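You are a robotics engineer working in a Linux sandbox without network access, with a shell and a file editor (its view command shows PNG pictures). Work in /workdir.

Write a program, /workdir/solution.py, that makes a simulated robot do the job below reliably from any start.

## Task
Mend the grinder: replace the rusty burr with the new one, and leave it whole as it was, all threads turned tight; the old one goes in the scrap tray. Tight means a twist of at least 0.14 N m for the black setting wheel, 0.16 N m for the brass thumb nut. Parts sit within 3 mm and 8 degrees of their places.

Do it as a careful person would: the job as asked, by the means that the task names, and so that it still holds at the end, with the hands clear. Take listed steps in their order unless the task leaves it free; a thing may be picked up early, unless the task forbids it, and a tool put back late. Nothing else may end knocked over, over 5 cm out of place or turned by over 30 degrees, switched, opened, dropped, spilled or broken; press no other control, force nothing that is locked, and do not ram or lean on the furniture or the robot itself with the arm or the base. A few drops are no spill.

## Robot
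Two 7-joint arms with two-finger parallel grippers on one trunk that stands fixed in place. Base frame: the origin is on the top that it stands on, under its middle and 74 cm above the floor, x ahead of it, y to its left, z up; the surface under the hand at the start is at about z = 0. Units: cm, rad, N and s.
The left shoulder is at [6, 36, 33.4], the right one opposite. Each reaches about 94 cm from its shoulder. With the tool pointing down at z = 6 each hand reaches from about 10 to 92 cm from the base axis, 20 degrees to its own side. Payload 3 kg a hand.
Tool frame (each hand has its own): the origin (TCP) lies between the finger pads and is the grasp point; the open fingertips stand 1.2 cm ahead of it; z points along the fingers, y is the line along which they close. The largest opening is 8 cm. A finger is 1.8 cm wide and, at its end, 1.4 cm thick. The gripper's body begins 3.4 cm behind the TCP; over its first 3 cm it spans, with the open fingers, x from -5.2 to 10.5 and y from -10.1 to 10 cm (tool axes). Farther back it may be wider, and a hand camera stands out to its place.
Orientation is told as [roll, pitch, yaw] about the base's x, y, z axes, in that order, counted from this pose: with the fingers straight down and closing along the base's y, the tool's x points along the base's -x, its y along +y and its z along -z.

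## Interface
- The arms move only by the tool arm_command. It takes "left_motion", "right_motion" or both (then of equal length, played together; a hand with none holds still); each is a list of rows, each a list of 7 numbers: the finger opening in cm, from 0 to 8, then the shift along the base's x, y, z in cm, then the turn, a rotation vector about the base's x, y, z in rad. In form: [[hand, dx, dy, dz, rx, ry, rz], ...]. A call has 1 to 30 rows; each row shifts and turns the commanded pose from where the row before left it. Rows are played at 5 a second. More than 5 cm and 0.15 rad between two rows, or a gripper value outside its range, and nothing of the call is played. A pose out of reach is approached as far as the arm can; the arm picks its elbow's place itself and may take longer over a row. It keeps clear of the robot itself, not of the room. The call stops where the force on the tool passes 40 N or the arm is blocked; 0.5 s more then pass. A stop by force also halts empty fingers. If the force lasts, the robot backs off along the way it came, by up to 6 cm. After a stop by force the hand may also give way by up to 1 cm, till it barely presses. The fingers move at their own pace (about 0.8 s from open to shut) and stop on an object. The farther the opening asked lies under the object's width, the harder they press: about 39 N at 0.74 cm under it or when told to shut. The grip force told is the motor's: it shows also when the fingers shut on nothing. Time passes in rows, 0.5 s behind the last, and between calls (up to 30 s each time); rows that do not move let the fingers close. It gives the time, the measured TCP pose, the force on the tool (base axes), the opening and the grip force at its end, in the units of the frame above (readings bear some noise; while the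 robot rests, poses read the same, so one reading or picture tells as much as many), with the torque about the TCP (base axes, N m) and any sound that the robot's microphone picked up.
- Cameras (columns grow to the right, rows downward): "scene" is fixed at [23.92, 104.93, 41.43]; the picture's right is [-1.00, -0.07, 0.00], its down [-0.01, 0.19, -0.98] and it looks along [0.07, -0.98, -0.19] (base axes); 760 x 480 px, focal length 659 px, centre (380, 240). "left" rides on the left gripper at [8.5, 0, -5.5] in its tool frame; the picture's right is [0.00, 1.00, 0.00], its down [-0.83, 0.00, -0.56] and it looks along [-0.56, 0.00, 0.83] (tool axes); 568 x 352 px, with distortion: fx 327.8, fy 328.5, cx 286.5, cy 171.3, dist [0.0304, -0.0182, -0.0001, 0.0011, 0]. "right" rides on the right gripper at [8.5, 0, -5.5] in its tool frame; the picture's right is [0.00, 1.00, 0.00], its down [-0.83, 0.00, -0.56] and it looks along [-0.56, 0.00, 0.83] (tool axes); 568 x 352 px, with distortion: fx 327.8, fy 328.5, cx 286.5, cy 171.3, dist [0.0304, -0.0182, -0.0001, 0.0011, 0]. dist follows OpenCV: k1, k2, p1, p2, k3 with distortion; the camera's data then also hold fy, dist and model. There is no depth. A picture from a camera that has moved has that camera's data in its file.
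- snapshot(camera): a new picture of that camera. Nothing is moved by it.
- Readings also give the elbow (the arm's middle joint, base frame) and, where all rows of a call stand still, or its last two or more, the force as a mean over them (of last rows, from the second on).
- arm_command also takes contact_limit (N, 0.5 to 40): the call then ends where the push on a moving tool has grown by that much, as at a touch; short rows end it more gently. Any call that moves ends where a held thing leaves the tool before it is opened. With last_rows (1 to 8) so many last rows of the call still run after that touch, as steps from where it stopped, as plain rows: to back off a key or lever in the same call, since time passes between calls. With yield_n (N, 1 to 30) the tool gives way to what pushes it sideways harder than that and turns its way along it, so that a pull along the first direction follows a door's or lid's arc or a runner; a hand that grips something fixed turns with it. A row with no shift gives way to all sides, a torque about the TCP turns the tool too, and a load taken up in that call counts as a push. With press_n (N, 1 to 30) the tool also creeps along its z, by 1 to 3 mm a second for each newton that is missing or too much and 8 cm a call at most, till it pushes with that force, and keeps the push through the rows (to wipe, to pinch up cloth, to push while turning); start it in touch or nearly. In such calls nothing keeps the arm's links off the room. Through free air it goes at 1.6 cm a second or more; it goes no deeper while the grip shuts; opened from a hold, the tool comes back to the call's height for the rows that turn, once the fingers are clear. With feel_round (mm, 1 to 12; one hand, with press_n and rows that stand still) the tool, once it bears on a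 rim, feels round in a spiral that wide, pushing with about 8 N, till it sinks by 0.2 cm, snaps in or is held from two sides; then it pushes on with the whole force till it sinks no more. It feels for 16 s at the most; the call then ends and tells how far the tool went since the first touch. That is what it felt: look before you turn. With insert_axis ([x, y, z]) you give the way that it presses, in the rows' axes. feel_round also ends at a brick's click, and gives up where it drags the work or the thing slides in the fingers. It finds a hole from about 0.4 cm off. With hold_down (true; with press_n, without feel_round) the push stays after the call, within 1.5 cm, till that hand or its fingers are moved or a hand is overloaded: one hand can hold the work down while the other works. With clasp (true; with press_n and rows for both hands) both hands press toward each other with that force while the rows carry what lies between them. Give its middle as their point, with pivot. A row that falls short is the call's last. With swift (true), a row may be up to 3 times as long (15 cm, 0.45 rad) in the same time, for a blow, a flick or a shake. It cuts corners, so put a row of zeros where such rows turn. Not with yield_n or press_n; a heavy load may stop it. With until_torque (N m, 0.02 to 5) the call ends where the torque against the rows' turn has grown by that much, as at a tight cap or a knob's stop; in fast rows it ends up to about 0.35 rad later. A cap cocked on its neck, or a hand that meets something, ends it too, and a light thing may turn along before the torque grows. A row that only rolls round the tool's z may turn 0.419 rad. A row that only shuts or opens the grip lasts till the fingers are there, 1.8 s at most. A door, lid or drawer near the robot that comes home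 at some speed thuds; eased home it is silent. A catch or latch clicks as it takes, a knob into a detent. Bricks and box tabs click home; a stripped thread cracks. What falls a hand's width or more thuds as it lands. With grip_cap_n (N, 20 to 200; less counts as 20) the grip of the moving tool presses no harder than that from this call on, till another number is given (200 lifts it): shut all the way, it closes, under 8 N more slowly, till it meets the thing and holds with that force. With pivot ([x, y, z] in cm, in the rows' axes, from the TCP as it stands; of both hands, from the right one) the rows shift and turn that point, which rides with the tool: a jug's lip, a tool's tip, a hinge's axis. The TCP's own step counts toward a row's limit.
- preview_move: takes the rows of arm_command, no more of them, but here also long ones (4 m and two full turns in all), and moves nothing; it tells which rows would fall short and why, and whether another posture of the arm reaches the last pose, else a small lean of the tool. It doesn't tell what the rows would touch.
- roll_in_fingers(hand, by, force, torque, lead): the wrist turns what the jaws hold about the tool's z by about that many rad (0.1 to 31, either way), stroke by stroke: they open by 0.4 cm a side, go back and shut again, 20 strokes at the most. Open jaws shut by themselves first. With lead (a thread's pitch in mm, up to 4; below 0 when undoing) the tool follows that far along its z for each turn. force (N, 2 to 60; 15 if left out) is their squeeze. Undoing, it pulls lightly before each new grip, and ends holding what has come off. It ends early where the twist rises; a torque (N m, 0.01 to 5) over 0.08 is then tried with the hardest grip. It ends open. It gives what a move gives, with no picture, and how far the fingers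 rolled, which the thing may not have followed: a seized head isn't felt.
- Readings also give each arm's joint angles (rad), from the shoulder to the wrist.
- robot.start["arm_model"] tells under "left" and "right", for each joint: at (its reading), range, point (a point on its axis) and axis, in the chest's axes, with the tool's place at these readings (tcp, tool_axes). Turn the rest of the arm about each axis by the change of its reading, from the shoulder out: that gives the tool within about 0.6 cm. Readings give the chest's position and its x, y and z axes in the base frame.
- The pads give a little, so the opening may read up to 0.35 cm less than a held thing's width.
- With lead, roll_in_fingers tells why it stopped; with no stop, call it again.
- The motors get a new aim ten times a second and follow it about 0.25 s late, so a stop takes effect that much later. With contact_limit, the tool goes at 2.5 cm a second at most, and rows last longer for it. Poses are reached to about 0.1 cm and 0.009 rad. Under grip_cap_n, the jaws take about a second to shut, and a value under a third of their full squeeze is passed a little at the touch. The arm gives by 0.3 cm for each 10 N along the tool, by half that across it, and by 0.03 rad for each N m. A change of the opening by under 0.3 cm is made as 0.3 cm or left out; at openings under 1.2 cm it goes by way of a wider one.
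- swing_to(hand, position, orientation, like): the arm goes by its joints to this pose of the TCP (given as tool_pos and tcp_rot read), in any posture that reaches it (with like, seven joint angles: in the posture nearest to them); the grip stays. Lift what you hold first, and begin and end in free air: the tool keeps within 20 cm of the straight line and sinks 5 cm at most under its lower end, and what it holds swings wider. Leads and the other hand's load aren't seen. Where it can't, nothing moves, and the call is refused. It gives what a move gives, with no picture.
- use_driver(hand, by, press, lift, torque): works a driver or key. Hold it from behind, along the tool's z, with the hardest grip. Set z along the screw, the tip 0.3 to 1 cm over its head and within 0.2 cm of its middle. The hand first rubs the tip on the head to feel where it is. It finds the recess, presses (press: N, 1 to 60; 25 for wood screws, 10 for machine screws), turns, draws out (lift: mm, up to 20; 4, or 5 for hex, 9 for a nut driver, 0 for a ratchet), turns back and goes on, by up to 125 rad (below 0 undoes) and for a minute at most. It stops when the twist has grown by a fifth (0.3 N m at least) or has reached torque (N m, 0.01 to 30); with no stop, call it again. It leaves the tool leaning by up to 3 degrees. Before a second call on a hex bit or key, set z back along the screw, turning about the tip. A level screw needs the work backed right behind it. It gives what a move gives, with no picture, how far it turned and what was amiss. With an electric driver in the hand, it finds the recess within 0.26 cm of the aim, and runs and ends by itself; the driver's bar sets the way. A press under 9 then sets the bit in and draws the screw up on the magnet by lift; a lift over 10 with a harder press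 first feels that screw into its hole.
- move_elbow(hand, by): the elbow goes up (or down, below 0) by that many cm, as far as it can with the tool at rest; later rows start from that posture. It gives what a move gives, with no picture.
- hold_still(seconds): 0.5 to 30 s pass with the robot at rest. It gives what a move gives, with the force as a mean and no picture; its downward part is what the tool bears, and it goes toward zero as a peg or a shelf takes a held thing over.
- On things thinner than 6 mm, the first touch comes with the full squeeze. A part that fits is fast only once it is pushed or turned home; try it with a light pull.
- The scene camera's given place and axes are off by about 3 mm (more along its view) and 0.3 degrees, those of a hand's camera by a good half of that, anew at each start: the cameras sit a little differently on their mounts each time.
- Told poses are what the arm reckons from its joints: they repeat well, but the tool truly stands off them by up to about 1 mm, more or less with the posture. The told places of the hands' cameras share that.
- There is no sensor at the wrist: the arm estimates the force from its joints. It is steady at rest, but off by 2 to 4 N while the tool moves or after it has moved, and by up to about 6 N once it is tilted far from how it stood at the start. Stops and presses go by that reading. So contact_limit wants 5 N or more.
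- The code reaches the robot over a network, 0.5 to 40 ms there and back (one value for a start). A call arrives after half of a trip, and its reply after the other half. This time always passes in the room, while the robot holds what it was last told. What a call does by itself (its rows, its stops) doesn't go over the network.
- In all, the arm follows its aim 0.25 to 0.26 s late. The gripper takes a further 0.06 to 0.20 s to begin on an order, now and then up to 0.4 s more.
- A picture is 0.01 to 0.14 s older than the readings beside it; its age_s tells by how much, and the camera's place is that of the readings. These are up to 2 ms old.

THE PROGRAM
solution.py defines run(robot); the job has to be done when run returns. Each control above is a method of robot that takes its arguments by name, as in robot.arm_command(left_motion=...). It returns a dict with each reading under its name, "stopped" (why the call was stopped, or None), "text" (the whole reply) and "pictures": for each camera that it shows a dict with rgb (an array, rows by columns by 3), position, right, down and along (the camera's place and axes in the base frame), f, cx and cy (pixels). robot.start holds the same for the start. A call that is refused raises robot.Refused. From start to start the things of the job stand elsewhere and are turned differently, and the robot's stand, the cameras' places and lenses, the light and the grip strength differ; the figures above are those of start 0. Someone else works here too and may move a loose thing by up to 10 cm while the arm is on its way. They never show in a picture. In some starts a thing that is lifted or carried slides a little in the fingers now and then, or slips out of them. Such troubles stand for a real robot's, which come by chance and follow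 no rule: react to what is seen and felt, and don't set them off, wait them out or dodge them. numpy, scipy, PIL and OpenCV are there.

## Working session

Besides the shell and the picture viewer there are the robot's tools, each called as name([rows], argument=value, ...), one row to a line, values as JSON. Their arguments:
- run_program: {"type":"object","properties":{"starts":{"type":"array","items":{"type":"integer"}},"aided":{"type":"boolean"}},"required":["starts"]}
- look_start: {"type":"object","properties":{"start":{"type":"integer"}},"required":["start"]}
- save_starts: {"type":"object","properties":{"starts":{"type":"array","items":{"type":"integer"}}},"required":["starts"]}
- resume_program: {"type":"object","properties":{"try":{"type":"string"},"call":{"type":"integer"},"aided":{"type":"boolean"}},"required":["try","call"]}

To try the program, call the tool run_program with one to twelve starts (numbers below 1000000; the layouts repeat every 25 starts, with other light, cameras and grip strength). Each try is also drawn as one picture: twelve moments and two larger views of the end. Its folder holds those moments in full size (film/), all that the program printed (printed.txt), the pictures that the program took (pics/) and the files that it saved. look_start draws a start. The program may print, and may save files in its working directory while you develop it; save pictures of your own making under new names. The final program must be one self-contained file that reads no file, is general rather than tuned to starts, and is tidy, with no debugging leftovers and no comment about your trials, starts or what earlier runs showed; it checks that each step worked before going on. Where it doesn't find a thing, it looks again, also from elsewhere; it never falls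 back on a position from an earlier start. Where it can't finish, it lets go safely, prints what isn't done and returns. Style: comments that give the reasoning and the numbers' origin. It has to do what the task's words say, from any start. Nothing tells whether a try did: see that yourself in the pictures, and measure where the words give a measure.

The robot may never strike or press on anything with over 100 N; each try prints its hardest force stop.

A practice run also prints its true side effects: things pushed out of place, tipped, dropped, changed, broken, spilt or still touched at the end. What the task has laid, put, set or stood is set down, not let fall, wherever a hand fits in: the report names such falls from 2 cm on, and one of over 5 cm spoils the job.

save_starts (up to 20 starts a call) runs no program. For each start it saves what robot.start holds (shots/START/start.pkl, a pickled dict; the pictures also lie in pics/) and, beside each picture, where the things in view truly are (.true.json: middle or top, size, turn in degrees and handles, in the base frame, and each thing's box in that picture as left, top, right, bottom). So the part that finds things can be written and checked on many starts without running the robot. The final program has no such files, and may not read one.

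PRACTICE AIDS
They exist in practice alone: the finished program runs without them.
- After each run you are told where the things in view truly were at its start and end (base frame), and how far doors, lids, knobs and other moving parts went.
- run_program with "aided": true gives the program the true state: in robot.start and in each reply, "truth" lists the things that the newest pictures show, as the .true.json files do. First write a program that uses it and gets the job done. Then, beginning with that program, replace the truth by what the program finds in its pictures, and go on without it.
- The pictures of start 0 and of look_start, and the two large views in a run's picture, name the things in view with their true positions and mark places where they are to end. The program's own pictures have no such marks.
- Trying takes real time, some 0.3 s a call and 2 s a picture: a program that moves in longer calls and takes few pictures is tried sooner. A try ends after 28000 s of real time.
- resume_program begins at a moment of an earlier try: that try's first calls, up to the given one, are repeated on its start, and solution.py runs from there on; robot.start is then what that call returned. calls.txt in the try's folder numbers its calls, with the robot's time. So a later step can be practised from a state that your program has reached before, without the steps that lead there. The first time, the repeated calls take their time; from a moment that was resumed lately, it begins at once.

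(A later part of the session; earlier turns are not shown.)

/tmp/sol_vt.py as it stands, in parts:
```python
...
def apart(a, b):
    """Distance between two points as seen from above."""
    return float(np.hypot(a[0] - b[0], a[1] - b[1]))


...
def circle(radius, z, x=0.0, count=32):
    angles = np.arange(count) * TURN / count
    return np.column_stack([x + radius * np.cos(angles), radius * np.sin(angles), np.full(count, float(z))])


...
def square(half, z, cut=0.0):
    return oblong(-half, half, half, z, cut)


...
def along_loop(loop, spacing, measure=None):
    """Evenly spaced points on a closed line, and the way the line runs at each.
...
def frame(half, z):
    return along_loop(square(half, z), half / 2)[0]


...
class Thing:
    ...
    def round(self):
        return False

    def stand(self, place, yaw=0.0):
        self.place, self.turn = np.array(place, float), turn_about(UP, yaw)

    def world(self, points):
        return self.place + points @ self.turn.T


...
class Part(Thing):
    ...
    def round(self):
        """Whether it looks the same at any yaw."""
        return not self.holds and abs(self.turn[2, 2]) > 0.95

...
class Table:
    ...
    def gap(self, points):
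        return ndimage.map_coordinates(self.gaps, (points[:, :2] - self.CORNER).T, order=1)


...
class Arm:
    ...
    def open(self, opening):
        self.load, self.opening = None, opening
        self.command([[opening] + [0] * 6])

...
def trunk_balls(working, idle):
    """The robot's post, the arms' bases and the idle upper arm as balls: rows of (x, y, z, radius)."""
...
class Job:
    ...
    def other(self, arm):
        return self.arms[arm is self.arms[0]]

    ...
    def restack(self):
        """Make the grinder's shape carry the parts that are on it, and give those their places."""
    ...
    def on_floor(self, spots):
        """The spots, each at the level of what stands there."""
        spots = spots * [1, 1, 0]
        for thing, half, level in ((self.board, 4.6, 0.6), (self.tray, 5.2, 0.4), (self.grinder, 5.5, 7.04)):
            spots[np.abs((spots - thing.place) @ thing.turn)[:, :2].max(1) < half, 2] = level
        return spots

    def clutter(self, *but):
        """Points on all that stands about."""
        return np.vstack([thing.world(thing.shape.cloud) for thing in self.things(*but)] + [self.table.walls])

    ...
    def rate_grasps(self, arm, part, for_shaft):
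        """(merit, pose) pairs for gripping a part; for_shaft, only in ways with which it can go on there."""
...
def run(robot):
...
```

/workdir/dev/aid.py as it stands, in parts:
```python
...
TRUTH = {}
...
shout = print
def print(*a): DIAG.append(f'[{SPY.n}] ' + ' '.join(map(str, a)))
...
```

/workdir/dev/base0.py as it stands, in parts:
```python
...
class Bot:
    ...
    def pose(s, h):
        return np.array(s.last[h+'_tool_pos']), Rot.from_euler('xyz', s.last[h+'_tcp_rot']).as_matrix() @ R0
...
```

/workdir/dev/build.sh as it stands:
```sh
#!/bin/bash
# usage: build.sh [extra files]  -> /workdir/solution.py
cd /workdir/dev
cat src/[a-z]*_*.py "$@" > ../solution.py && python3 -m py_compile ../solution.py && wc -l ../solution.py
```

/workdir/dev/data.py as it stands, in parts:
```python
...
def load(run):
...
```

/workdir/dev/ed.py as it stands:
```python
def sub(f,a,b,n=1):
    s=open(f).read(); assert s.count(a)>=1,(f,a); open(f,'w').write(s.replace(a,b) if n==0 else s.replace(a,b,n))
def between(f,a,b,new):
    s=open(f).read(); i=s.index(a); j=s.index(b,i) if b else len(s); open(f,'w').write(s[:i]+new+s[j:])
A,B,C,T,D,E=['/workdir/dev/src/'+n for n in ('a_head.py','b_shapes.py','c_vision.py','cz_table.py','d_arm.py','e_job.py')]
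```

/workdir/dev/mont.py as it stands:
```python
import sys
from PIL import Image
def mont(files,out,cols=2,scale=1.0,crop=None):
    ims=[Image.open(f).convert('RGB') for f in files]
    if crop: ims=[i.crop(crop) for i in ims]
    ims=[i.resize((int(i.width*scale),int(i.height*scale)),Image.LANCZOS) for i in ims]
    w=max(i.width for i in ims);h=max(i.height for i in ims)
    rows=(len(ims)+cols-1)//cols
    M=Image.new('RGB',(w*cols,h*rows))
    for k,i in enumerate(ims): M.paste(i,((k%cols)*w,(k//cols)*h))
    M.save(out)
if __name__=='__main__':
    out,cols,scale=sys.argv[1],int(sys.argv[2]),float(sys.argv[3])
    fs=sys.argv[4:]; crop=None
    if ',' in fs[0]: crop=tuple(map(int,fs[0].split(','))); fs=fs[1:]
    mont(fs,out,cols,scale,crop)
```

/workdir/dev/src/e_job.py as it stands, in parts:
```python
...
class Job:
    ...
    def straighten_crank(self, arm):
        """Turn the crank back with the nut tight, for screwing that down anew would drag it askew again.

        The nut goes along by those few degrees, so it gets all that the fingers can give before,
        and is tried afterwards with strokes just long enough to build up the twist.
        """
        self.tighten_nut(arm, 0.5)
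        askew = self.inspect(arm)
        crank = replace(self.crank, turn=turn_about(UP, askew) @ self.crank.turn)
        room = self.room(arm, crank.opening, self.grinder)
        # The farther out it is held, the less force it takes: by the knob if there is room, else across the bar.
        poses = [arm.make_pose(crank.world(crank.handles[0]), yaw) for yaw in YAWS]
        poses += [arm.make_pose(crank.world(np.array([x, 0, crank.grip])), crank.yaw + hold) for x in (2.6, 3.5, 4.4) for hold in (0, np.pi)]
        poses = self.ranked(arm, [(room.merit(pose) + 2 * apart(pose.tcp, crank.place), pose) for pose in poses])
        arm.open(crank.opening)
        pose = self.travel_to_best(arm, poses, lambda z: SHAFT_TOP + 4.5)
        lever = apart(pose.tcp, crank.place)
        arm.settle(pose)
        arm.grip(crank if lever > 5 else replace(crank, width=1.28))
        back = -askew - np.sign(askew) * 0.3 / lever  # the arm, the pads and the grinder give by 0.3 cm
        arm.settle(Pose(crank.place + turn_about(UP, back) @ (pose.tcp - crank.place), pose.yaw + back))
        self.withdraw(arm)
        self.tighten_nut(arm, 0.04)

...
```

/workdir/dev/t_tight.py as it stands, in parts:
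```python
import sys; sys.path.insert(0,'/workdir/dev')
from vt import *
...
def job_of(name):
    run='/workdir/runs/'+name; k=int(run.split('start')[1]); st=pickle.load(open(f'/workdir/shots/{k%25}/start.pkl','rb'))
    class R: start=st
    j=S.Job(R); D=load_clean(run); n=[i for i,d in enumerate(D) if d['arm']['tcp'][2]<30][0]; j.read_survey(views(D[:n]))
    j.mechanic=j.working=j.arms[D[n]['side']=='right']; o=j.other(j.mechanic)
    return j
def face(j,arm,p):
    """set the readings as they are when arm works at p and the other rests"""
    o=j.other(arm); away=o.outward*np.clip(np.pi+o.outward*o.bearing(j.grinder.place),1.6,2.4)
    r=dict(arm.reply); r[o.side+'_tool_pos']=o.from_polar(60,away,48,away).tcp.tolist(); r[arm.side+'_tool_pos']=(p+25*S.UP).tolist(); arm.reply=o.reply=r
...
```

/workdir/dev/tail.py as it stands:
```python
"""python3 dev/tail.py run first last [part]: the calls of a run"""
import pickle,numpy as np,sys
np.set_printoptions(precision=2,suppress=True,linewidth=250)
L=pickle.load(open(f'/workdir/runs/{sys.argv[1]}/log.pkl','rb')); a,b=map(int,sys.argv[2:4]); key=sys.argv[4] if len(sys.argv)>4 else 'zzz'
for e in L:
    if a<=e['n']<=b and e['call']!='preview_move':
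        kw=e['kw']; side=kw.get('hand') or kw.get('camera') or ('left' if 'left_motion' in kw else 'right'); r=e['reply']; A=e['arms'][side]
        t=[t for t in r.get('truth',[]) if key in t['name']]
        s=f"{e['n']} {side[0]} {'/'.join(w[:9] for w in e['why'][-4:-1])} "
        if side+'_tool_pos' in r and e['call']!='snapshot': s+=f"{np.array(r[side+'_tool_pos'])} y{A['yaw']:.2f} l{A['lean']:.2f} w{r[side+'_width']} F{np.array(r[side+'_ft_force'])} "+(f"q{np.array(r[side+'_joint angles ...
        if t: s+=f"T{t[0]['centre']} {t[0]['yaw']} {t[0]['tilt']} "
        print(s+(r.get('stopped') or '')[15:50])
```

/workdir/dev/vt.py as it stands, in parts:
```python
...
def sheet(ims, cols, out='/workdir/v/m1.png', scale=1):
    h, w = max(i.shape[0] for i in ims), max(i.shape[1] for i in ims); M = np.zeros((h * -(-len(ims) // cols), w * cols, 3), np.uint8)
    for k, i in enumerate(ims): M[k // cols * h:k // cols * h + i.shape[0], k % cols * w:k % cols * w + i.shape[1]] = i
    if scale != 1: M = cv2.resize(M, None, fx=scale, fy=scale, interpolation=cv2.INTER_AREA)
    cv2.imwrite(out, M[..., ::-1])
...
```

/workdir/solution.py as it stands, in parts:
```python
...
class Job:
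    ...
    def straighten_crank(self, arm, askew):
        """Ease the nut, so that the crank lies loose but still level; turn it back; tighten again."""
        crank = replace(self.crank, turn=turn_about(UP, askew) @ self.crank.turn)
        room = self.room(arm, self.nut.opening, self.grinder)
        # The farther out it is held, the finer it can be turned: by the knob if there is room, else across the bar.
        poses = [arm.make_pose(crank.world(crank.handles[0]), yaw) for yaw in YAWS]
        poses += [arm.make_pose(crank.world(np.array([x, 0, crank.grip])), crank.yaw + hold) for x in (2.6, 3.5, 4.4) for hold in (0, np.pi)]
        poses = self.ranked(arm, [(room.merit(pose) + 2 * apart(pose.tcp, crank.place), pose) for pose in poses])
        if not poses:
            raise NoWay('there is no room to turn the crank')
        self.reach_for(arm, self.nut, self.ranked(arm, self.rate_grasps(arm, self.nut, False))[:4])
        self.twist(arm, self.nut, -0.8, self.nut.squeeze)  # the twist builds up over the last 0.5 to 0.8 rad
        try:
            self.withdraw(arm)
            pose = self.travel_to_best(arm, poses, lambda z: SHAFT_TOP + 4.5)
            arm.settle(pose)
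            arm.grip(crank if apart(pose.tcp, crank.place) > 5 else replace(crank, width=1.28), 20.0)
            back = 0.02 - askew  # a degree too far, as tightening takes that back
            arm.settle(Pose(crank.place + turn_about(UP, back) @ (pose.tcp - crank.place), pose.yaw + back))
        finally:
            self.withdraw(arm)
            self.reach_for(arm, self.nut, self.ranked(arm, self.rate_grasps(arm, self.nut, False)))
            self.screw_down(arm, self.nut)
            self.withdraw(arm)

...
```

```bash
cd /workdir; cat > dev/t_dead.py <<'EOF'
"""python3 dev/t_dead.py out part run...: map of the spots where a standing part can be gripped"""
import sys; sys.path.insert(0,'/workdir/dev')
from t_tight import *
ims=[]
for name in sys.argv[3:]:
    j=job_of(name); p=getattr(j,sys.argv[2]); j.new.mounted=False; j.new.stand([40,-60,0])
    for q in (j.nut,j.crank,j.wheel,j.hopper,j.rusty):
        q.mounted=False; q.stand([40,-60,0])
        if q is p: break
    j.restack(); g=j.grinder; K=9; im=np.full((60*K,60*K,3),255,np.uint8); px=lambda x:(int((g.place[1]+30-x[1])*K),int((g.place[0]+30-x[0])*K))
    for c in j.clutter(p): cv2.circle(im,px(c),1,(120,120,120),-1)
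    for b in S.trunk_balls(*j.arms):
        if b[2]<12: cv2.circle(im,px(b),int(b[3]*K),(190,190,230),1)
    dead=[]
    for half in (7.6,9,11,14,18):
        for loc in S.frame(half,0) if half>10 else S.along_loop(S.square(half,0),2.6)[0]:
            spot=g.world(loc)*[1,1,0]
            if j.table.gap(spot[None])[0]<1.5 or min(S.apart(spot,c)-r for c,r in (((0,0),6.5),(j.arms[0].shoulder,10),(j.arms[1].shoulder,10)))<0: continue
            p.stand(j.on_floor(spot[None])[0]); ok=0
            for arm in (j.mechanic,j.other(j.mechanic)):
                face(j,arm,spot); n=len(j.rate_grasps(arm,p,False)); ok+=n
                if ok>=2: break
            cv2.circle(im,px(spot),8,(0,170,0) if ok>=2 else (240,180,0) if ok else (230,0,0),-1); dead.append((half,ok==0))
    dead=np.array(dead); print(name,[round(dead[dead[:,0]==h,1].mean(),2) for h in np.unique(dead[:,0])],flush=True)
    cv2.putText(im,name,(5,20),0,.6,(0,0,0)); ims.append(im)
sheet(ims,3,sys.argv[1],0.75)
EOF
(timeout 560 python3 dev/t_dead.py v/d1.png nut 045_start137 045_start141 045_start145 > /tmp/d1.txt 2>&1 & timeout 560 python3 dev/t_dead.py v/d2.png nut 030_start100 045_start147 030_start108 > /tmp/d2.txt 2>&1; wait); cat /tmp/d1.txt /tmp/d2.txt; python3 dev/mont.py v/m1.png 1 1 v/d1.png v/d2.png
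```

```text
045_start137 [np.float64(0.74), np.float64(0.63), np.float64(0.5), np.float64(0.31), np.float64(0.17)]
045_start141 [np.float64(0.78), np.float64(0.59), np.float64(0.29), np.float64(0.14), np.float64(0.23)]
045_start145 [np.float64(0.74), np.float64(0.56), np.float64(0.47), np.float64(0.36), np.float64(0.09)]
030_start100 [np.float64(0.61), np.float64(0.37), np.float64(0.19), np.float64(0.13), np.float64(0.07)]
045_start147 [np.float64(0.83), np.float64(0.63), np.float64(0.38), np.float64(0.44), np.float64(0.42)]
030_start108 [np.float64(0.87), np.float64(0.78), np.float64(0.56), np.float64(0.4), np.float64(0.25)]
```

View /workdir/v/m1.png

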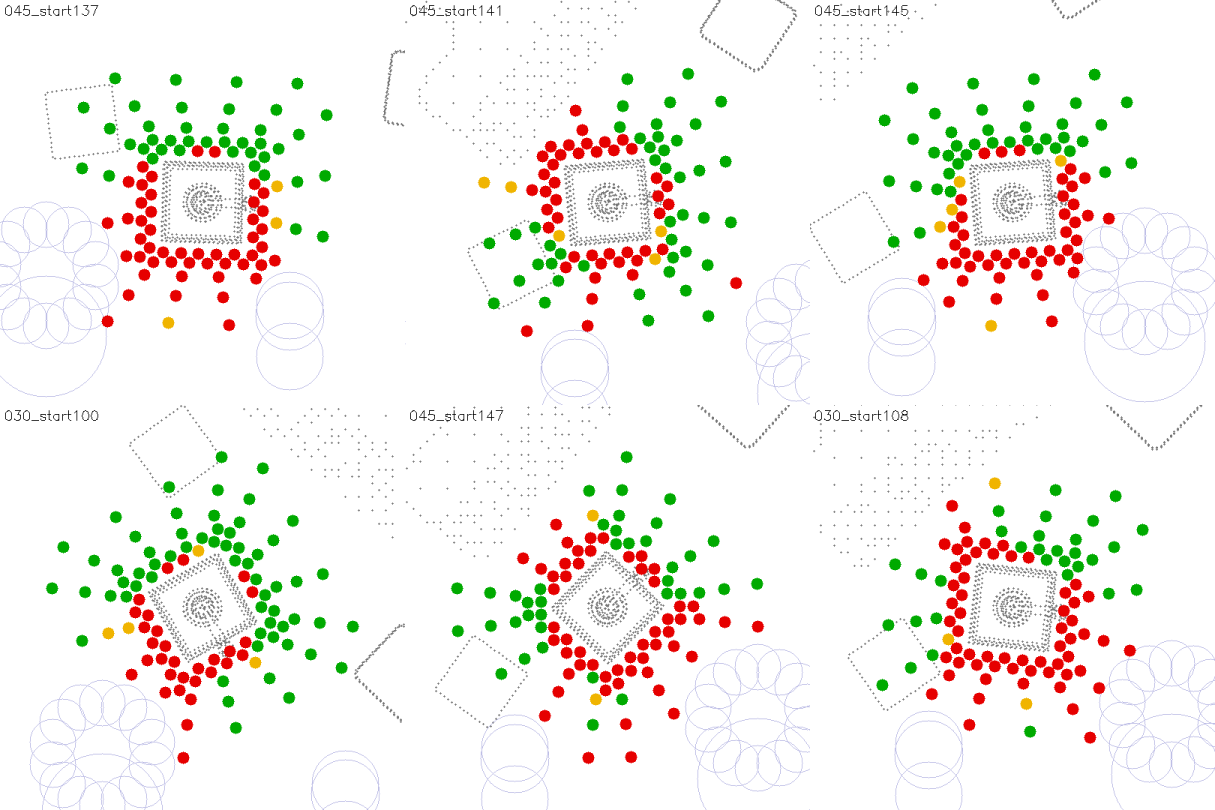

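```bash
cd /workdir; cat > dev/x_crank.py <<'EOF'


def st(tag):
    c, b, n = TRUTH['crank'], TRUTH['grinder body'], TRUTH['brass thumb nut']
    shout(tag, 'crank %.0f body %.0f %s nut %.0f' % ((c['yaw'] - b['yaw'] + 180) % 360 - 180, b['yaw'], b['centre'][:2], n['yaw']))
class X(Blob):
    tw = []
    def twist(self, arm, part, angle, squeeze, drop=0.0):
        t = Job.twist(self, arm, part, angle, squeeze, drop); self.tw.append('%.2f>%.2f' % (angle, t)); return t
    def tighten_nut(self, arm, longest):
        st('before'); self.tw = []; Job.tighten_nut(self, arm, longest); st('  ' + ' '.join(self.tw))
    def inspect(self, arm):
        a = Job.inspect(self, arm); st('seen %.1f' % np.degrees(a)); return a
    def travel_to_best(self, arm, poses, rise):
        if BAR and apart(poses[0].tcp, self.grinder.place) > 5: poses = [p for p in poses if apart(p.tcp, self.grinder.place) < BAR]
        return Job.travel_to_best(self, arm, poses, rise)
    def steps(self):
        yield 'restore', self.restore
        yield 'go', self.check
JOB = X
BAR = 0
EOF
dev/build.sh aid.py res_blob.py x_crank.py
```

```text
2048 ../solution.py
```

resume_program(try="045_start145", call=468, aided=true)

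```text
start 145: the program ran to its end; ended at 764 s after 119 calls; force stops 0; side effects: none; picture: runs/049_start145/film.png
truly, at the start (base frame, cm): grinder body middle [17.8, -16.2, 8.3], turned -85.0 degrees; new burr middle [9.2, 8.1, 1.9], turned 47.0 degrees; brass hopper middle [17.8, -16.2, 10.0], turned -85.0 degrees; crank middle [18.1, -19.8, 16.3], turned -85.0 degrees; black setting wheel middle [17.8, -16.2, 13.7], turned -85.0 degrees; brass thumb nut middle [17.8, -16.2, 16.4], turned -85.0 degrees; scrap top [52.3, -25.9, 0.4], turned -55.0 degrees; coffee maker brew button middle [59.0, 27.2, 37.2], slid to -0.0 (shut 0.0, open 0.3); spice grinder leaflet middle [51.8, 3.1, 13.3], turned -47.0 degrees; coffee maker water tank middle [66.3, 24.2, 27.7], turned -135.0 degrees; coffee maker power button middle [63.3, 31.5, 37.2], slid to -0.0 (shut 0.0, open 0.3)
truly, at the end (base frame, cm): grinder body middle [17.8, -16.2, 8.3], turned -85.0 degrees; new burr middle [17.7, -16.2, 9.0], turned 47.0 degrees; brass hopper middle [17.7, -16.3, 10.0], turned -85.0 degrees; crank middle [18.0, -19.9, 16.3], turned -86.0 degrees; black setting wheel middle [17.8, -16.2, 13.7], turned -180.0 degrees; brass thumb nut middle [17.8, -16.2, 16.4], turned 155.0 degrees; rusty burr middle [52.2, -25.6, 1.7], turned 95.0 degrees; scrap top [52.3, -25.9, 0.4], turned -55.0 degrees; spares board middle [12.6, 6.9, 0.5], turned -58.0 degrees; spice grinder leaflet middle [51.8, 3.1, 13.3], turned -47.0 degrees; scrap tray middle [52.3, -25.9, 1.1], turned -55.0 degrees
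truly, parts that move: coffee maker brew button slides from 0 (shut) to 3 (open) mm: -0 at the start, -0 to -0 on the way, -0 at the end; coffee maker power button slides from 0 (shut) to 3 (open) mm: -0 at the start, -0 to -0 on the way, -0 at the end
seen -6.9 crank -7 body -85 [17.8, -16.2] nut 169
before crank -7 body -85 [17.8, -16.2] nut 169
  0.50>0.21 0.25>0.16 0.25>0.26 0.25>0.10 0.25>0.54 crank -7 body -85 [17.8, -16.2] nut 150
seen -6.8 crank -7 body -85 [17.8, -16.2] nut 150
before crank 2 body -85 [17.8, -16.2] nut 159
  0.04>0.08 0.05>0.19 0.06>0.13 0.08>0.23 0.10>0.18 0.12>0.20 0.15>0.17 0.19>0.29 0.24>0.33 crank -1 body -85 [17.8, -16.2] nut 155
seen -1.0 crank -1 body -85 [17.8, -16.2] nut 155
DONE cpu 9
```

```bash
cd /workdir; sed -i 's/^BAR = 0/BAR = 4/' dev/x_crank.py; dev/build.sh aid.py res_blob.py x_crank.py
```

```text
2048 ../solution.py
```

resume_program(try="045_start145", call=468, aided=true)

```text
start 145: the program ran to its end; ended at 756 s after 107 calls; force stops 0; side effects: none; picture: runs/050_start145/film.png
truly, at the start (base frame, cm): grinder body middle [17.8, -16.2, 8.3], turned -85.0 degrees; new burr middle [9.2, 8.1, 1.9], turned 47.0 degrees; brass hopper middle [17.8, -16.2, 10.0], turned -85.0 degrees; crank middle [18.1, -19.8, 16.3], turned -85.0 degrees; black setting wheel middle [17.8, -16.2, 13.7], turned -85.0 degrees; brass thumb nut middle [17.8, -16.2, 16.4], turned -85.0 degrees; scrap top [52.3, -25.9, 0.4], turned -55.0 degrees; coffee maker brew button middle [59.0, 27.2, 37.2], slid to -0.0 (shut 0.0, open 0.3); spice grinder leaflet middle [51.8, 3.1, 13.3], turned -47.0 degrees; coffee maker water tank middle [66.3, 24.2, 27.7], turned -135.0 degrees; coffee maker power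 button middle [63.3, 31.5, 37.2], slid to -0.0 (shut 0.0, open 0.3)
truly, at the end (base frame, cm): grinder body middle [17.8, -16.2, 8.3], turned -85.0 degrees; new burr middle [17.7, -16.3, 9.0], turned 47.0 degrees; brass hopper middle [17.7, -16.3, 10.0], turned -85.0 degrees; crank middle [18.1, -19.9, 16.3], turned -84.0 degrees; black setting wheel middle [17.8, -16.2, 13.7], turned -178.0 degrees; brass thumb nut middle [17.8, -16.2, 16.4], turned 159.0 degrees; rusty burr middle [52.2, -25.6, 1.7], turned 95.0 degrees; scrap top [52.3, -25.9, 0.4], turned -55.0 degrees; spares board middle [12.6, 6.9, 0.5], turned -58.0 degrees; spice grinder leaflet middle [51.8, 3.1, 13.3], turned -47.0 degrees
truly, parts that move: coffee maker brew button slides from 0 (shut) to 3 (open) mm: -0 at the start, -0 to -0 on the way, -0 at the end; coffee maker power button slides from 0 (shut) to 3 (open) mm: -0 at the start, -0 to -0 on the way, -0 at the end
seen -6.8 crank -7 body -85 [17.8, -16.2] nut 169
before crank -7 body -85 [17.8, -16.2] nut 169
  0.50>0.18 0.25>-0.01 0.25>0.37 0.25>0.10 0.25>0.27 crank -7 body -85 [17.8, -16.2] nut 151
seen -6.8 crank -7 body -85 [17.8, -16.2] nut 151
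before crank 4 body -85 [17.8, -16.2] nut 162
  0.04>0.22 0.05>0.15 0.06>0.17 0.08>0.24 0.10>0.36 crank 1 body -85 [17.8, -16.2] nut 159
seen 0.7 crank 1 body -85 [17.8, -16.2] nut 159
DONE cpu 9
```

```bash
cd /workdir; cat > /tmp/e1.py <<'EOF'
import sys; sys.path.insert(0,'/workdir/dev')
from ed import *
sub(E,'''        lever = apart(pose.tcp, crank.place)
''','')
sub(E,'''crank if lever > 5 else''','''crank if apart(pose.tcp, crank.place) > 5 else''')
sub(E,'''        back = -askew - np.sign(askew) * 0.3 / lever  # the arm, the pads and the grinder give by 0.3 cm
''','''        back = -askew - 0.04 * np.sign(askew)  # the arm and the pads give by a degree, and trying the nut takes another
''')
EOF
python3 /tmp/e1.py; dev/build.sh aid.py
```

```text
2014 ../solution.py
```

run_program(starts=[142,147,141,137], aided=true)

```text
start 142: the program ran to its end; ended at 667 s after 508 calls; force stops 0; side effects: none; picture: runs/051_start142/film.png
truly, at the start (base frame, cm): grinder body middle [17.1, 14.0, 8.3], turned -59.0 degrees; new burr middle [34.5, 27.1, 1.9], turned -100.0 degrees; brass hopper middle [17.1, 14.0, 10.0], turned -59.0 degrees; crank middle [19.0, 10.9, 16.3], turned -59.0 degrees; black setting wheel middle [17.1, 14.0, 13.7], turned -59.0 degrees; brass thumb nut middle [17.1, 14.0, 16.4], turned -59.0 degrees; rusty burr middle [17.1, 14.0, 9.0], turned -59.0 degrees; scrap top [37.0, -25.7, 0.4], turned -92.0 degrees; spice grinder leaflet middle [59.9, 1.1, 13.3], turned -95.0 degrees; coffee maker water tank middle [84.0, 0.2, 27.7], turned 180.0 degrees; scrap tray middle [37.0, -25.7, 1.1], turned -92.0 degrees; spares board middle [34.5, 27.1, 0.5], turned -100.0 degrees
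truly, at the end (base frame, cm): grinder body middle [17.0, 14.0, 8.3], turned -58.0 degrees; new burr middle [17.1, 13.9, 9.0], turned -84.0 degrees; brass hopper middle [17.1, 13.9, 10.0], turned -59.0 degrees; crank middle [18.9, 10.9, 16.3], turned -59.0 degrees; black setting wheel middle [17.0, 14.0, 13.7], turned 87.0 degrees; brass thumb nut middle [17.0, 14.0, 16.4], turned -58.0 degrees; rusty burr middle [36.9, -25.8, 1.7], turned -31.0 degrees; scrap top [37.0, -25.7, 0.4], turned -92.0 degrees; spares board middle [34.5, 27.0, 0.5], turned -100.0 degrees; spice grinder leaflet middle [59.9, 1.1, 13.3], turned -95.0 degrees
DONE cpu 48

start 147: the program ran to its end; ended at 691 s after 506 calls; force stops 0; side effects: none; picture: runs/051_start147/film.png
truly, at the start (base frame, cm): grinder body middle [22.4, -13.6, 8.3], turned -44.0 degrees; new burr middle [14.7, 5.6, 1.9], turned -124.0 degrees; brass hopper middle [22.4, -13.6, 10.0], turned -44.0 degrees; crank middle [25.0, -16.2, 16.3], turned -44.0 degrees; black setting wheel middle [22.4, -13.6, 13.7], turned -44.0 degrees; brass thumb nut middle [22.4, -13.6, 16.4], turned -44.0 degrees; scrap top [53.4, -34.1, 0.4], turned -43.0 degrees; coffee maker brew button middle [59.0, 20.1, 37.2], slid to -0.0 (shut 0.0, open 0.3); coffee maker water tank middle [66.3, 17.1, 27.7], turned -135.0 degrees; spice grinder leaflet middle [50.0, -1.5, 13.3], turned -40.0 degrees; capsule coffee maker middle [59.4, 24.0, 28.5], turned -135.0 degrees; coffee maker lid middle [54.3, 29.1, 39.9], turned to -0.0 degrees (shut 0.0, open 85.0); capsule coffee maker socket switch middle [81.7, 10.7, 30.9], turned to 9.0 degrees (shut -9.0, open 9.0); capsule coffee maker cord middle [78.0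, 12.9, 18.9]; capsule coffee maker plug middle [83.0, 13.1, 27.5], turned -135.0 degrees
truly, at the end (base frame, cm): grinder body middle [22.4, -13.6, 8.3], turned -44.0 degrees; new burr middle [22.5, -13.7, 9.0], turned -95.0 degrees; brass hopper middle [22.5, -13.7, 10.0], turned -44.0 degrees; crank middle [25.0, -16.2, 16.3], turned -45.0 degrees; black setting wheel middle [22.4, -13.6, 13.7], turned 163.0 degrees; brass thumb nut middle [22.4, -13.6, 16.4], turned 20.0 degrees; rusty burr middle [52.5, -34.3, 1.7], turned -28.0 degrees; scrap top [53.4, -34.1, 0.4], turned -43.0 degrees; spice grinder leaflet middle [50.0, -1.5, 13.3], turned -40.0 degrees; spares board middle [11.5, 5.0, 0.5], turned -35.0 degrees
truly, parts that move: coffee maker brew button slides from 0 (shut) to 3 (open) mm: -0 at the start, -0 to -0 on the way, -0 at the end; coffee maker lid turns from 0 (shut) to 85 (open) degrees: -0 at the start, -0 to -0 on the way, -0 at the end; capsule coffee maker socket switch turns from -9 (shut) to 9 (open) degrees: 9 at the start, 9 to 9 on the way, 9 at the end
DONE cpu 47

start 141: the program ran to its end; ended at 858 s after 648 calls; force stops 1, the hardest at 40 N; side effects: none; picture: runs/051_start141/film.png
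truly, at the start (base frame, cm): grinder body middle [25.3, -4.8, 8.3], turned -85.0 degrees; new burr middle [16.0, 9.4, 1.9], turned -63.0 degrees; brass hopper middle [25.3, -4.8, 10.0], turned -85.0 degrees; crank middle [25.7, -8.4, 16.3], turned -85.0 degrees; black setting wheel middle [25.3, -4.8, 13.7], turned -85.0 degrees; brass thumb nut middle [25.3, -4.8, 16.4], turned -85.0 degrees; scrap top [52.2, -26.0, 0.4], turned -35.0 degrees; coffee maker brew button middle [59.0, 27.2, 37.2], slid to -0.0 (shut 0.0, open 0.3); coffee maker water tank middle [66.3, 24.2, 27.7], turned -135.0 degrees; coffee maker lid middle [54.4, 36.2, 39.9], turned to -0.0 degrees (shut 0.0, open 85.0); capsule coffee maker middle [59.4, 31.1, 28.5], turned -135.0 degrees; spice grinder leaflet middle [51.3, 4.4, 13.3], turned -38.0 degrees; capsule coffee maker cord middle [78.0, 20.0, 18.9]; capsule coffee maker plug middle [83.0, 20.2, 27.5], turned -135.0 degrees
truly, at the end (base frame, cm): grinder body middle [25.3, -4.7, 8.3], turned -85.0 degrees; new burr middle [25.3, -4.7, 9.0], turned -49.0 degrees; brass hopper middle [25.4, -4.8, 10.0], turned -64.0 degrees; crank middle [25.7, -8.4, 16.3], turned -85.0 degrees; black setting wheel middle [25.3, -4.7, 13.7], turned 0.0 degrees; brass thumb nut middle [25.3, -4.7, 16.4], turned -167.0 degrees; rusty burr middle [52.0, -25.5, 1.7], turned -124.0 degrees; scrap top [52.2, -26.0, 0.4], turned -35.0 degrees; spares board middle [16.0, 9.4, 0.5], turned -63.0 degrees; spice grinder leaflet middle [51.3, 4.4, 13.3], turned -38.0 degrees
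truly, parts that move: coffee maker brew button slides from 0 (shut) to 3 (open) mm: -0 at the start, -0 to -0 on the way, -0 at the end; coffee maker lid turns from 0 (shut) to 85 (open) degrees: -0 at the start, -0 to -0 on the way, -0 at the end
DONE cpu 59

start 137: the program ran to its end; ended at 662 s after 495 calls; force stops 0; side effects: none; picture: runs/051_start137/film.png
truly, at the start (base frame, cm): grinder body middle [16.9, 13.0, 8.3], turned -92.0 degrees; new burr middle [27.8, 31.8, 1.9], turned -73.0 degrees; brass hopper middle [16.9, 13.0, 10.0], turned -92.0 degrees; crank middle [16.8, 9.3, 16.3], turned -92.0 degrees; black setting wheel middle [16.9, 13.0, 13.7], turned -92.0 degrees; brass thumb nut middle [16.9, 13.0, 16.4], turned -92.0 degrees; rusty burr middle [16.9, 13.0, 9.0], turned -92.0 degrees; scrap top [33.4, -20.2, 0.4], turned -98.0 degrees; coffee maker water tank middle [79.0, 5.2, 27.7], turned 180.0 degrees; spice grinder leaflet middle [57.1, 8.5, 13.3], turned -90.0 degrees; spares board middle [28.9, 31.0, 0.5], turned -83.0 degrees; capsule coffee maker middle [79.0, 15.0, 28.5], turned 180.0 degrees; coffee maker lid middle [79.0, 22.1, 39.9], turned to -0.0 degrees (shut 0.0, open 85.0); mild coffee capsule middle [75.6, 40.4, 18.8], turned 179.0 degrees; mild coffee capsule middle [75.7, 44.2, 18.8], turned 179.0 degrees; capsule coffee maker cord middle [84.3, -6.0, 18.9]
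truly, at the end (base frame, cm): grinder body middle [16.9, 13.0, 8.3], turned -92.0 degrees; new burr middle [16.8, 13.0, 9.0], turned -58.0 degrees; brass hopper middle [16.8, 13.0, 10.0], turned -94.0 degrees; crank middle [16.7, 9.3, 16.3], turned -92.0 degrees; black setting wheel middle [16.9, 13.0, 13.7], turned -49.0 degrees; brass thumb nut middle [16.9, 13.0, 16.4], turned -89.0 degrees; rusty burr middle [33.0, -20.1, 1.7], turned -82.0 degrees; scrap top [33.4, -20.2, 0.4], turned -98.0 degrees; spares board middle [28.9, 31.0, 0.5], turned -83.0 degrees; spice grinder leaflet middle [57.1, 8.5, 13.3], turned -90.0 degrees; scrap tray middle [33.4, -20.2, 1.1], turned -98.0 degrees
truly, parts that move: coffee maker lid turns from 0 (shut) to 85 (open) degrees: -0 at the start, -0 to -0 on the way, -0 at the end
DONE cpu 42
```

```bash
cd /workdir; for s in 141 142 147 137; do echo == $s; cut -c1-170 runs/051_start$s/diag.txt | grep -v "ok t=\|preview" | head -30; done
```

```text
== 141
   stop 296 put on the hopper stopped in row 4 (left hand): the force on the tool passed its limit at 40 N (the readings
[375] The setting wheel is tight, at 0.35 N m.
   stop 405 put on the crank stopped in row 2 (left hand): it sank and bears again, or is held from two sides; the comm
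[428] Trying again: the thumb nut has slid in the fingers.
   stop 454 put on the thumb nut tight stopped in row 2 (left hand): the held thing left the tool; the commanded pose is now the 
[454] Trying again: the thumb nut slipped out of the fingers.
   recognise 471 thumb nut q 0.80 views 2 at [ 20.  -21.9   1. ] tilt 0 yaw 1; true [20.0, -21.9, 0.9] 0 -139.0 edges 0.55
[555] The thumb nut is tight, at 0.41 N m.
[590] The thumb nut is tight, at 0.43 N m.
[638] The thumb nut is tight, at 0.28 N m.
[648] DONE cpu 59
== 142
[277] Trying again: the setting wheel has moved.
   low 282 see setting wheel 0.07
[282] Trying again: the setting wheel is not where it was.
   recognise 297 setting wheel q 0.88 views 2 at [24.7  3.9  0.6] tilt 0 yaw 3; true [24.8, 4.0, 0.6] 0 88.0 edges 0.64
[381] The setting wheel is tight, at 0.34 N m.
   stop 411 put on the crank stopped in row 2 (right hand): it sank and bears again, or is held from two sides; the com
[498] The thumb nut is tight, at 0.29 N m.
[508] DONE cpu 48
== 147
[380] The setting wheel is tight, at 0.34 N m.
[496] The thumb nut is tight, at 0.32 N m.
[506] DONE cpu 47
== 137
   stop 296 put on the setting wheel tight stopped in row 2 (right hand): it sank and bears again, or is held from two sides; the com
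[351] The setting wheel is tight, at 0.30 N m.
   stop 409 put on the thumb nut tight stopped in row 2 (right hand): it sank and bears again, or is held from two sides; the com
[485] The thumb nut is tight, at 0.35 N m.
[495] DONE cpu 42
```

```bash
cd /workdir; python3 dev/tail.py 051_start141 280 312 hopper | cut -c1-190; python3 - <<'EOF'
import pickle
L=pickle.load(open('/workdir/runs/051_start141/log.pkl','rb'))
e=[e for e in L if e['n']==296][0]; print(e['reply']['stopped']); print(e['kw'])
for e in L:
    if e['n'] in (284,288,291,294,297,300): 
        import numpy as np; p,R,_=e['belief']['hopper']; print(e['n'],np.round(p,2),round(np.degrees(np.arctan2(R[1,0],R[0,0]))))
EOF
```

```text
280 l settle/move/play [ 16.24 -13.01   6.47] y0.18 l0.00 w7.74 F[-0.8  0.1  0.2] T[16.2, -12.9, 2.9] -80.0 0 
281 l shift/move/play [ 16.24 -13.01   6.47] y0.18 l0.00 w7.74 F[-0.8  0.1  0.1] T[16.2, -12.9, 2.9] -80.0 0 
282 l shift/move/play [ 16.14 -13.02   6.57] y0.18 l0.00 w7.74 F[-1.4  0.3 -1.2] T[16.2, -12.9, 2.9] -80.0 0 
283 l bring/take/grip [ 16.12 -13.06   6.55] y0.18 l0.00 w5.68 F[-0.9  2.3 -1.3] T[16.2, -13.0, 2.9] -80.0 0 
284 l shift/move/play [ 16.15 -13.03   9.49] y0.18 l0.00 w5.68 F[ 0.6  1.2 -5.2] T[16.2, -13.0, 5.9] -80.0 0 
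286 l travel_to/travel/play [ 16.11 -13.02  25.05] y0.18 l0.00 w5.68 F[-0.6  1.  -6.3] T[16.2, -13.0, 21.4] -80.0 0 
287 l travel_to/travel/play [25.04 -4.87 25.13] y0.08 l0.00 w5.68 F[-1.7  0.7 -4.2] T[25.1, -4.8, 21.5] -85.0 0 
289 l put_on_sh/line_up/see_load T[25.1, -4.8, 21.5] -85.0 1 
290 l settle/move/play [25.22 -4.81 24.07] y0.10 l0.00 w5.68 F[-2.2  1.5 -4.4] T[25.3, -4.8, 20.5] -85.0 1 
291 l shift/move/play [25.36 -4.9  24.  ] y0.10 l0.00 w5.68 F[-2.6  0.9 -3.7] T[25.4, -4.8, 20.4] -85.0 1 
292 l shift/move/play [25.21 -4.83 23.99] y0.10 l0.00 w5.68 F[-0.7  0.7 -3.5] T[25.3, -4.7, 20.4] -85.0 1 
293 l put_on_sh/line_up/see_load T[25.3, -4.7, 20.4] -85.0 1 
294 l settle/move/play [25.25 -4.91 23.63] y0.09 l0.00 w5.68 F[-0.5 -0.2 -4.1] T[25.3, -4.9, 20.0] -85.0 1 
295 l put_on_sh/push_home/play [25.29 -4.91 14.06] y0.09 l0.00 w5.68 F[-0.5 -0.1 -4. ] T[25.3, -4.8, 10.5] -85.0 1 
296 l put_on_sh/push_home/play [25.28 -4.88 13.66] y0.09 l0.00 w5.68 F[-0.2 -1.  -3.4] T[25.3, -4.8, 10.1] -85.0 1 4 (left hand): the force on the too
297 l put_on_sh/release/open [25.28 -4.89 13.67] y0.09 l0.01 w6.69 F[-0.2 -1.4  0.4] T[25.3, -4.8, 10.0] -85.0 0 
298 l put_on_sh/withdraw/open [25.28 -4.89 13.66] y0.09 l0.01 w7.68 F[-0.2 -1.4  0.4] T[25.3, -4.8, 10.0] -85.0 0 
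299 l withdraw/move/play [25.25 -4.83 20.83] y0.09 l0.01 w7.68 F[-0.8  0.6 -2. ] T[25.3, -4.8, 10.0] -85.0 0 
300 l take/reach_for/open [25.25 -4.85 20.8 ] y0.09 l0.01 w4.97 F[-0.8  0.6 -2. ] T[25.3, -4.8, 10.0] -85.0 0 
302 l travel_to/travel/play [ 40.95 -14.1   20.81] y-3.13 l0.00 w4.97 F[-2.8  1.3 -0.5] T[25.3, -4.8, 10.0] -85.0 0 
303 l travel_to/travel/play [ 40.95 -14.1    7.35] y-3.13 l0.00 w4.97 F[-1.7  0.2 -0.9] T[25.3, -4.8, 10.0] -85.0 0 
304 l reach_for/travel_to/travel [ 40.91 -14.1    7.36] y-3.13 l0.00 w4.97 F[-1.3  0.1 -1.8] T[25.3, -4.8, 10.0] -85.0 0 
306 l take/reach_for/see T[25.3, -4.8, 10.0] -85.0 0 
307 l reach_for/move/play [ 40.82 -14.11   7.34] y-3.13 l0.00 w4.97 F[-0.9  0.1 -2. ] T[25.3, -4.8, 10.0] -85.0 0 
308 l reach_for/move/play [ 40.86 -14.07   1.39] y-3.13 l0.00 w4.97 F[-1.5  0.7  0.4] T[25.3, -4.8, 10.0] -85.0 0 
309 l take/reach_for/see T[25.3, -4.8, 10.0] -85.0 0 
310 l settle/move/play [ 40.84 -14.05   1.35] y-3.13 l0.00 w4.97 F[-1.6  0.5  0. ] T[25.3, -4.8, 10.0] -85.0 0 
311 l shift/move/play [ 40.95 -14.03   1.35] y-3.13 l0.00 w4.97 F[-1.4  0.8 -0.4] T[25.3, -4.8, 10.0] -85.0 0 
312 l shift/move/play [ 40.95 -14.08   1.35] y-3.13 l0.00 w4.97 F[-0.9  0.7 -0.2] T[25.3, -4.8, 10.0] -85.0 0 
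stopped in row 4 (left hand): the force on the tool passed its limit at 40 N (the readings are from after the stop); the commanded pose is now the measured one
{'left_motion': [[0.0, 0.0, 0.0, -0.15, 0.0, 0.0, -0.0], [0.0, 0.0, 0.0, -0.15, 0.0, 0.0, -0.0], [0.0, 0.0, 0.0, -0.15, 0.0, 0.0, -0.0], [0.0, 0.0, 0.0, -0.15, 0.0, 0.0, -0.0], [0.0, 0.0, 0.0, -0.15, 0.0, 0.0, -0.0]], 'contact_limit': 6}
284 [ 16.2  -13.03   0.  ] -80
288 [ 16.2  -13.03   0.  ] -80
291 [25.13 -4.87 18.58] -86
294 [25.3  -4.77 17.44] -85
297 [25.37 -4.82  7.11] -85
300 [25.37 -4.82  7.1 ] -85
```

```bash
cd /workdir; cat > dev/t_hop.py <<'EOF'
import pickle,sys,glob
for r in sys.argv[1:]:
    L=pickle.load(open(f'/workdir/runs/{r}/log.pkl','rb')); last=None
    for e in L:
        T={t['name']:t for t in e['reply'].get('truth',[])}
        if 'brass hopper' in T and 'grinder body' in T and any(k in e['tag'] for k in ('put on the s','put on the c','put on the t','check')):
            c,b=T['brass hopper'],T['grinder body']; s=((c['yaw']-b['yaw']+180)%360-180)
            if last is None or abs(s-last)>1: print(r,e['n'],e['tag'][:22],'/'.join(w[:9] for w in e['why'][-4:-1]),s,c['foot_top_z'],c['tilt'],T.get('black setting wheel',{}).get('foot_top_z')); last=s
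EOF
python3 dev/t_hop.py 051_start141; for f in runs/0[2-5]*_start*/log.pkl; do r=$(basename $(dirname $f)); python3 dev/t_hop.py $r 2>/dev/null | awk '{n++; l=$0} END {if (n>1) print n, l}'; done | cut -c1-140
```

```text
051_start141 300 put on the setting whe take/reach_for/open 0.0 [7.1, 13.0] 0 [0.0, 1.3]
051_start141 351 put on the setting whe screw_dow/twist/roll -7.0 [7.1, 13.0] 0 [13.2, 14.4]
051_start141 354 put on the setting whe screw_dow/twist/roll -34.0 [7.1, 13.0] 0 [13.2, 14.4]
051_start141 356 put on the setting whe put_on_sh/screw_dow/roll -32.0 [7.1, 13.0] 0 [13.2, 14.4]
051_start141 361 put on the setting whe screw_dow/twist/roll -42.0 [7.1, 13.0] 0 [13.1, 14.4]
051_start141 364 put on the setting whe screw_dow/twist/roll -46.0 [7.1, 13.0] 0 [13.1, 14.4]
051_start141 367 put on the setting whe screw_dow/twist/roll -56.0 [7.1, 13.0] 0 [13.1, 14.3]
051_start141 369 put on the setting whe put_on_sh/screw_dow/roll 30.0 [7.1, 13.0] 0 [13.1, 14.3]
051_start141 371 put on the setting whe screw_dow/twist/roll 21.0 [7.1, 13.0] 0 [13.0, 14.3]
2 051_start137 461 put on the thumb nut t screw_dow/twist/grip -2.0 [7.1, 13.0] 0 [13.0, 14.3]
9 051_start141 371 put on the setting whe screw_dow/twist/roll 21.0 [7.1, 13.0] 0 [13.0, 14.3]
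```

```bash
cd /workdir; python3 dev/tail.py 051_start141 328 378 | cut -c1-120; python3 - <<'EOF'
import pickle,glob,numpy as np
for f in sorted(glob.glob('/workdir/runs/0[3-5]*_start*/log.pkl')):
    L=pickle.load(open(f,'rb')); z=[];F=[];g=None
    for e in L:
        if 'put on the setting' in e.get('tag','') and 'screw_down' in (e.get('why') or []) and e['call']=='arm_command':
            side='left' if 'left_motion' in e['kw'] else 'right'; z.append(e['reply'][side+'_tool_pos'][2]); g=e['belief']['grinder'][0][2]
    if z: print(f[14:-8],'%.2f %.2f g%.2f'%(min(z),np.mean(z[-12:]),g),end=' | ')
EOF
```

```text
328 l put_on_sh/screw_dow/see 
329 l settle/move/play [25.28 -4.8  14.7 ] y-3.18 l0.00 w4.05 F[-1.3  0.6 -0.4] 
330 l shift/move/play [25.29 -4.88 14.87] y-3.18 l0.00 w4.05 F[-0.4  0.2  0. ] 
331 l shift/move/play [25.29 -4.86 14.84] y-3.18 l0.00 w4.05 F[-0.4  0.2  0. ] 
334 l put_on_sh/screw_dow/roll [25.32 -4.88 14.85] y0.59 l0.00 w4.05 F[-2.6  0.3 -1.2] 
335 l screw_dow/twist/grip [25.3  -4.86 14.84] y0.59 l0.00 w3.12 F[-3.3  0.  -1. ] 
336 l screw_dow/twist/roll [25.38 -4.87 14.73] y-4.41 l0.00 w3.1 F[-0.6 -0.4  2.5] 
337 l screw_dow/twist/open [25.37 -4.87 14.72] y-4.41 l0.00 w4.11 F[-2.9 -0.4 -2. ] 
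338 l put_on_sh/screw_dow/roll [25.3  -4.82 14.56] y0.59 l0.00 w4.11 F[-1.5  1.8  0. ] 
339 l screw_dow/twist/grip [25.31 -4.86 14.56] y0.59 l0.00 w3.12 F[-0.8  1.5 -0.7] 
340 l screw_dow/twist/roll [25.39 -4.86 14.46] y-4.41 l0.00 w3.1 F[ 1.   0.4 -1.4] 
341 l screw_dow/twist/open [25.29 -4.87 14.46] y-4.41 l0.00 w4.11 F[-2.4  0.4 -1.6] 
342 l put_on_sh/screw_dow/roll [25.31 -4.86 14.47] y0.59 l0.00 w4.11 F[-0.2  0.9 -1.9] 
343 l screw_dow/twist/grip [25.31 -4.86 14.46] y0.59 l0.00 w3.15 F[ 0.1  0.  -1.8] 
344 l screw_dow/twist/roll [25.39 -4.9  14.34] y-4.41 l0.00 w3.15 F[ 2.3 -0.7 -1.6] 
345 l screw_dow/twist/open [25.28 -4.82 14.34] y-4.41 l0.00 w4.14 F[-2.   1.7 -2.1] 
346 l put_on_sh/screw_dow/roll [25.29 -4.83 14.33] y0.59 l0.00 w4.14 F[-1.3  0.2 -0.6] 
347 l screw_dow/twist/grip [25.31 -4.87 14.33] y0.59 l0.00 w3.08 F[-0.9 -0.4 -0.5] 
348 l screw_dow/twist/roll [25.33 -4.73 14.31] y-1.13 l0.00 w3.08 F[-1.6  4.1 -1.2] 
349 l screw_dow/twist/open [25.33 -4.73 14.3 ] y-1.13 l0.00 w4.07 F[-1.   0.6 -2.4] 
350 l screw_dow/twist/grip [25.33 -4.73 14.3 ] y-1.13 l0.00 w3.08 F[-1.   0.5 -2.1] 
351 l screw_dow/twist/roll [25.41 -4.76 14.29] y-2.33 l0.00 w3.06 F[ 2.   3.2 -1.2] 
352 l screw_dow/twist/open [25.41 -4.76 14.29] y-2.33 l0.00 w4.07 F[-1.1 -0.6 -1.3] 
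353 l screw_dow/twist/grip [25.41 -4.76 14.29] y-2.33 l0.00 w3.06 F[-1.  -0.6 -1.3] 
354 l screw_dow/twist/roll [25.43 -4.82 14.29] y-3.53 l0.00 w3.06 F[ 0.6  0.3 -1.4] 
355 l screw_dow/twist/open [25.31 -4.86 14.28] y-3.53 l0.00 w4.07 F[-1.9  0.5 -1.1] 
356 l put_on_sh/screw_dow/roll [25.3  -4.83 14.3 ] y0.59 l0.00 w4.07 F[-1.7 -0.5 -2.8] 
357 l screw_dow/twist/grip [25.32 -4.86 14.3 ] y0.59 l0.00 w3.1 F[-1.8 -0.8 -2.7] 
358 l screw_dow/twist/roll [25.33 -4.8  14.29] y-0.61 l0.00 w3.1 F[-1.8 -0.2  1.7] 
359 l screw_dow/twist/open [25.34 -4.8  14.28] y-0.61 l0.00 w4.09 F[-2.2  0.4  2. ] 
360 l screw_dow/twist/grip [25.33 -4.8  14.29] y-0.61 l0.00 w3.08 F[-2.3  0.8  2.7] 
361 l screw_dow/twist/roll [25.37 -4.8  14.28] y-1.81 l0.00 w3.08 F[2.2 1.1 1.6] 
362 l screw_dow/twist/open [25.36 -4.8  14.29] y-1.81 l0.00 w4.07 F[-1.   0.  -0.4] 
363 l screw_dow/twist/grip [25.37 -4.8  14.29] y-1.81 l0.00 w3.08 F[-0.9  0.5 -0.6] 
364 l screw_dow/twist/roll [25.38 -4.82 14.28] y-3.01 l0.00 w3.08 F[0.2 0.1 1.2] 
365 l screw_dow/twist/open [25.37 -4.82 14.29] y-3.01 l0.00 w4.07 F[-2.2 -1.4 -1.8] 
366 l screw_dow/twist/grip [25.38 -4.82 14.29] y-3.01 l0.00 w3.08 F[-2.3 -1.2 -1.4] 
367 l screw_dow/twist/roll [25.37 -4.83 14.28] y-4.21 l0.00 w3.08 F[1.7 2.5 2.3] 
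368 l screw_dow/twist/open [25.37 -4.84 14.28] y-4.21 l0.00 w4.07 F[-0.9  0.7 -0.9] 
369 l put_on_sh/screw_dow/roll [25.31 -4.85 14.29] y0.59 l0.00 w4.07 F[-1.   0.2  2. ] 
370 l screw_dow/twist/grip [25.33 -4.86 14.29] y0.59 l0.00 w3.08 F[-0.1  0.9  0.2] 
371 l screw_dow/twist/roll [25.35 -4.8  14.29] y-0.61 l0.00 w3.08 F[-2.2  0.1  2.1] 
372 l screw_dow/twist/open [25.35 -4.79 14.29] y-0.61 l0.00 w4.07 F[-2.   0.4 -2. ] 
373 l screw_dow/twist/grip [25.35 -4.8  14.29] y-0.61 l0.00 w3.06 F[-1.9 -0.1 -2.3] 
374 l screw_dow/twist/roll [25.38 -4.81 14.29] y-0.86 l0.00 w3.17 F[-1.6  0.2  0.3] 
375 l screw_dow/twist/open [25.28 -4.82 14.29] y-0.86 l0.00 w4.05 F[-1.9 -0.2  1.8] 
376 l put_on_sh/withdraw/open [25.27 -4.83 14.3 ] y-0.86 l0.00 w5.06 F[-2.8 -0.4  2. ] 
377 l withdraw/move/play [25.28 -4.82 20.64] y-0.86 l0.00 w5.06 F[-2.5  1.4 -2.8] 
378 l take/reach_for/open [25.29 -4.82 20.62] y-0.86 l0.00 w3.96 F[-2.5  1.5 -2.7] 
031_start105 14.32 14.34 g0.00 | 031_start107 14.29 14.35 g0.00 | 031_start108 14.29 14.31 g0.00 | 031_start110 14.31 14.37 g0.00 | 034_start122 14.31 14.35 g0.00 | 035_start72 14.33 14.34 g0.00 | 035_start80 14.33 14.38 g0.00 | 035_start88 14.32 14.35 g0.00 | 035_start90 14.33 14.36 g0.00 | 035_start97 14.28 14.37 g0.00 | 035_start98 14.32 14.32 g0.00 | 039_start132 14.31 14.36 g0.00 | 039_start73 14.34 14.36 g0.00 | 039_start83 14.26 14.35 g0.00 | 041_start133 14.33 14.34 g0.00 | 051_start137 14.28 14.33 g0.00 | 051_start141 14.28 14.29 g0.00 | 051_start142 14.37 14.38 g0.00 | 051_start147 14.24 14.33 g0.00 | 
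```

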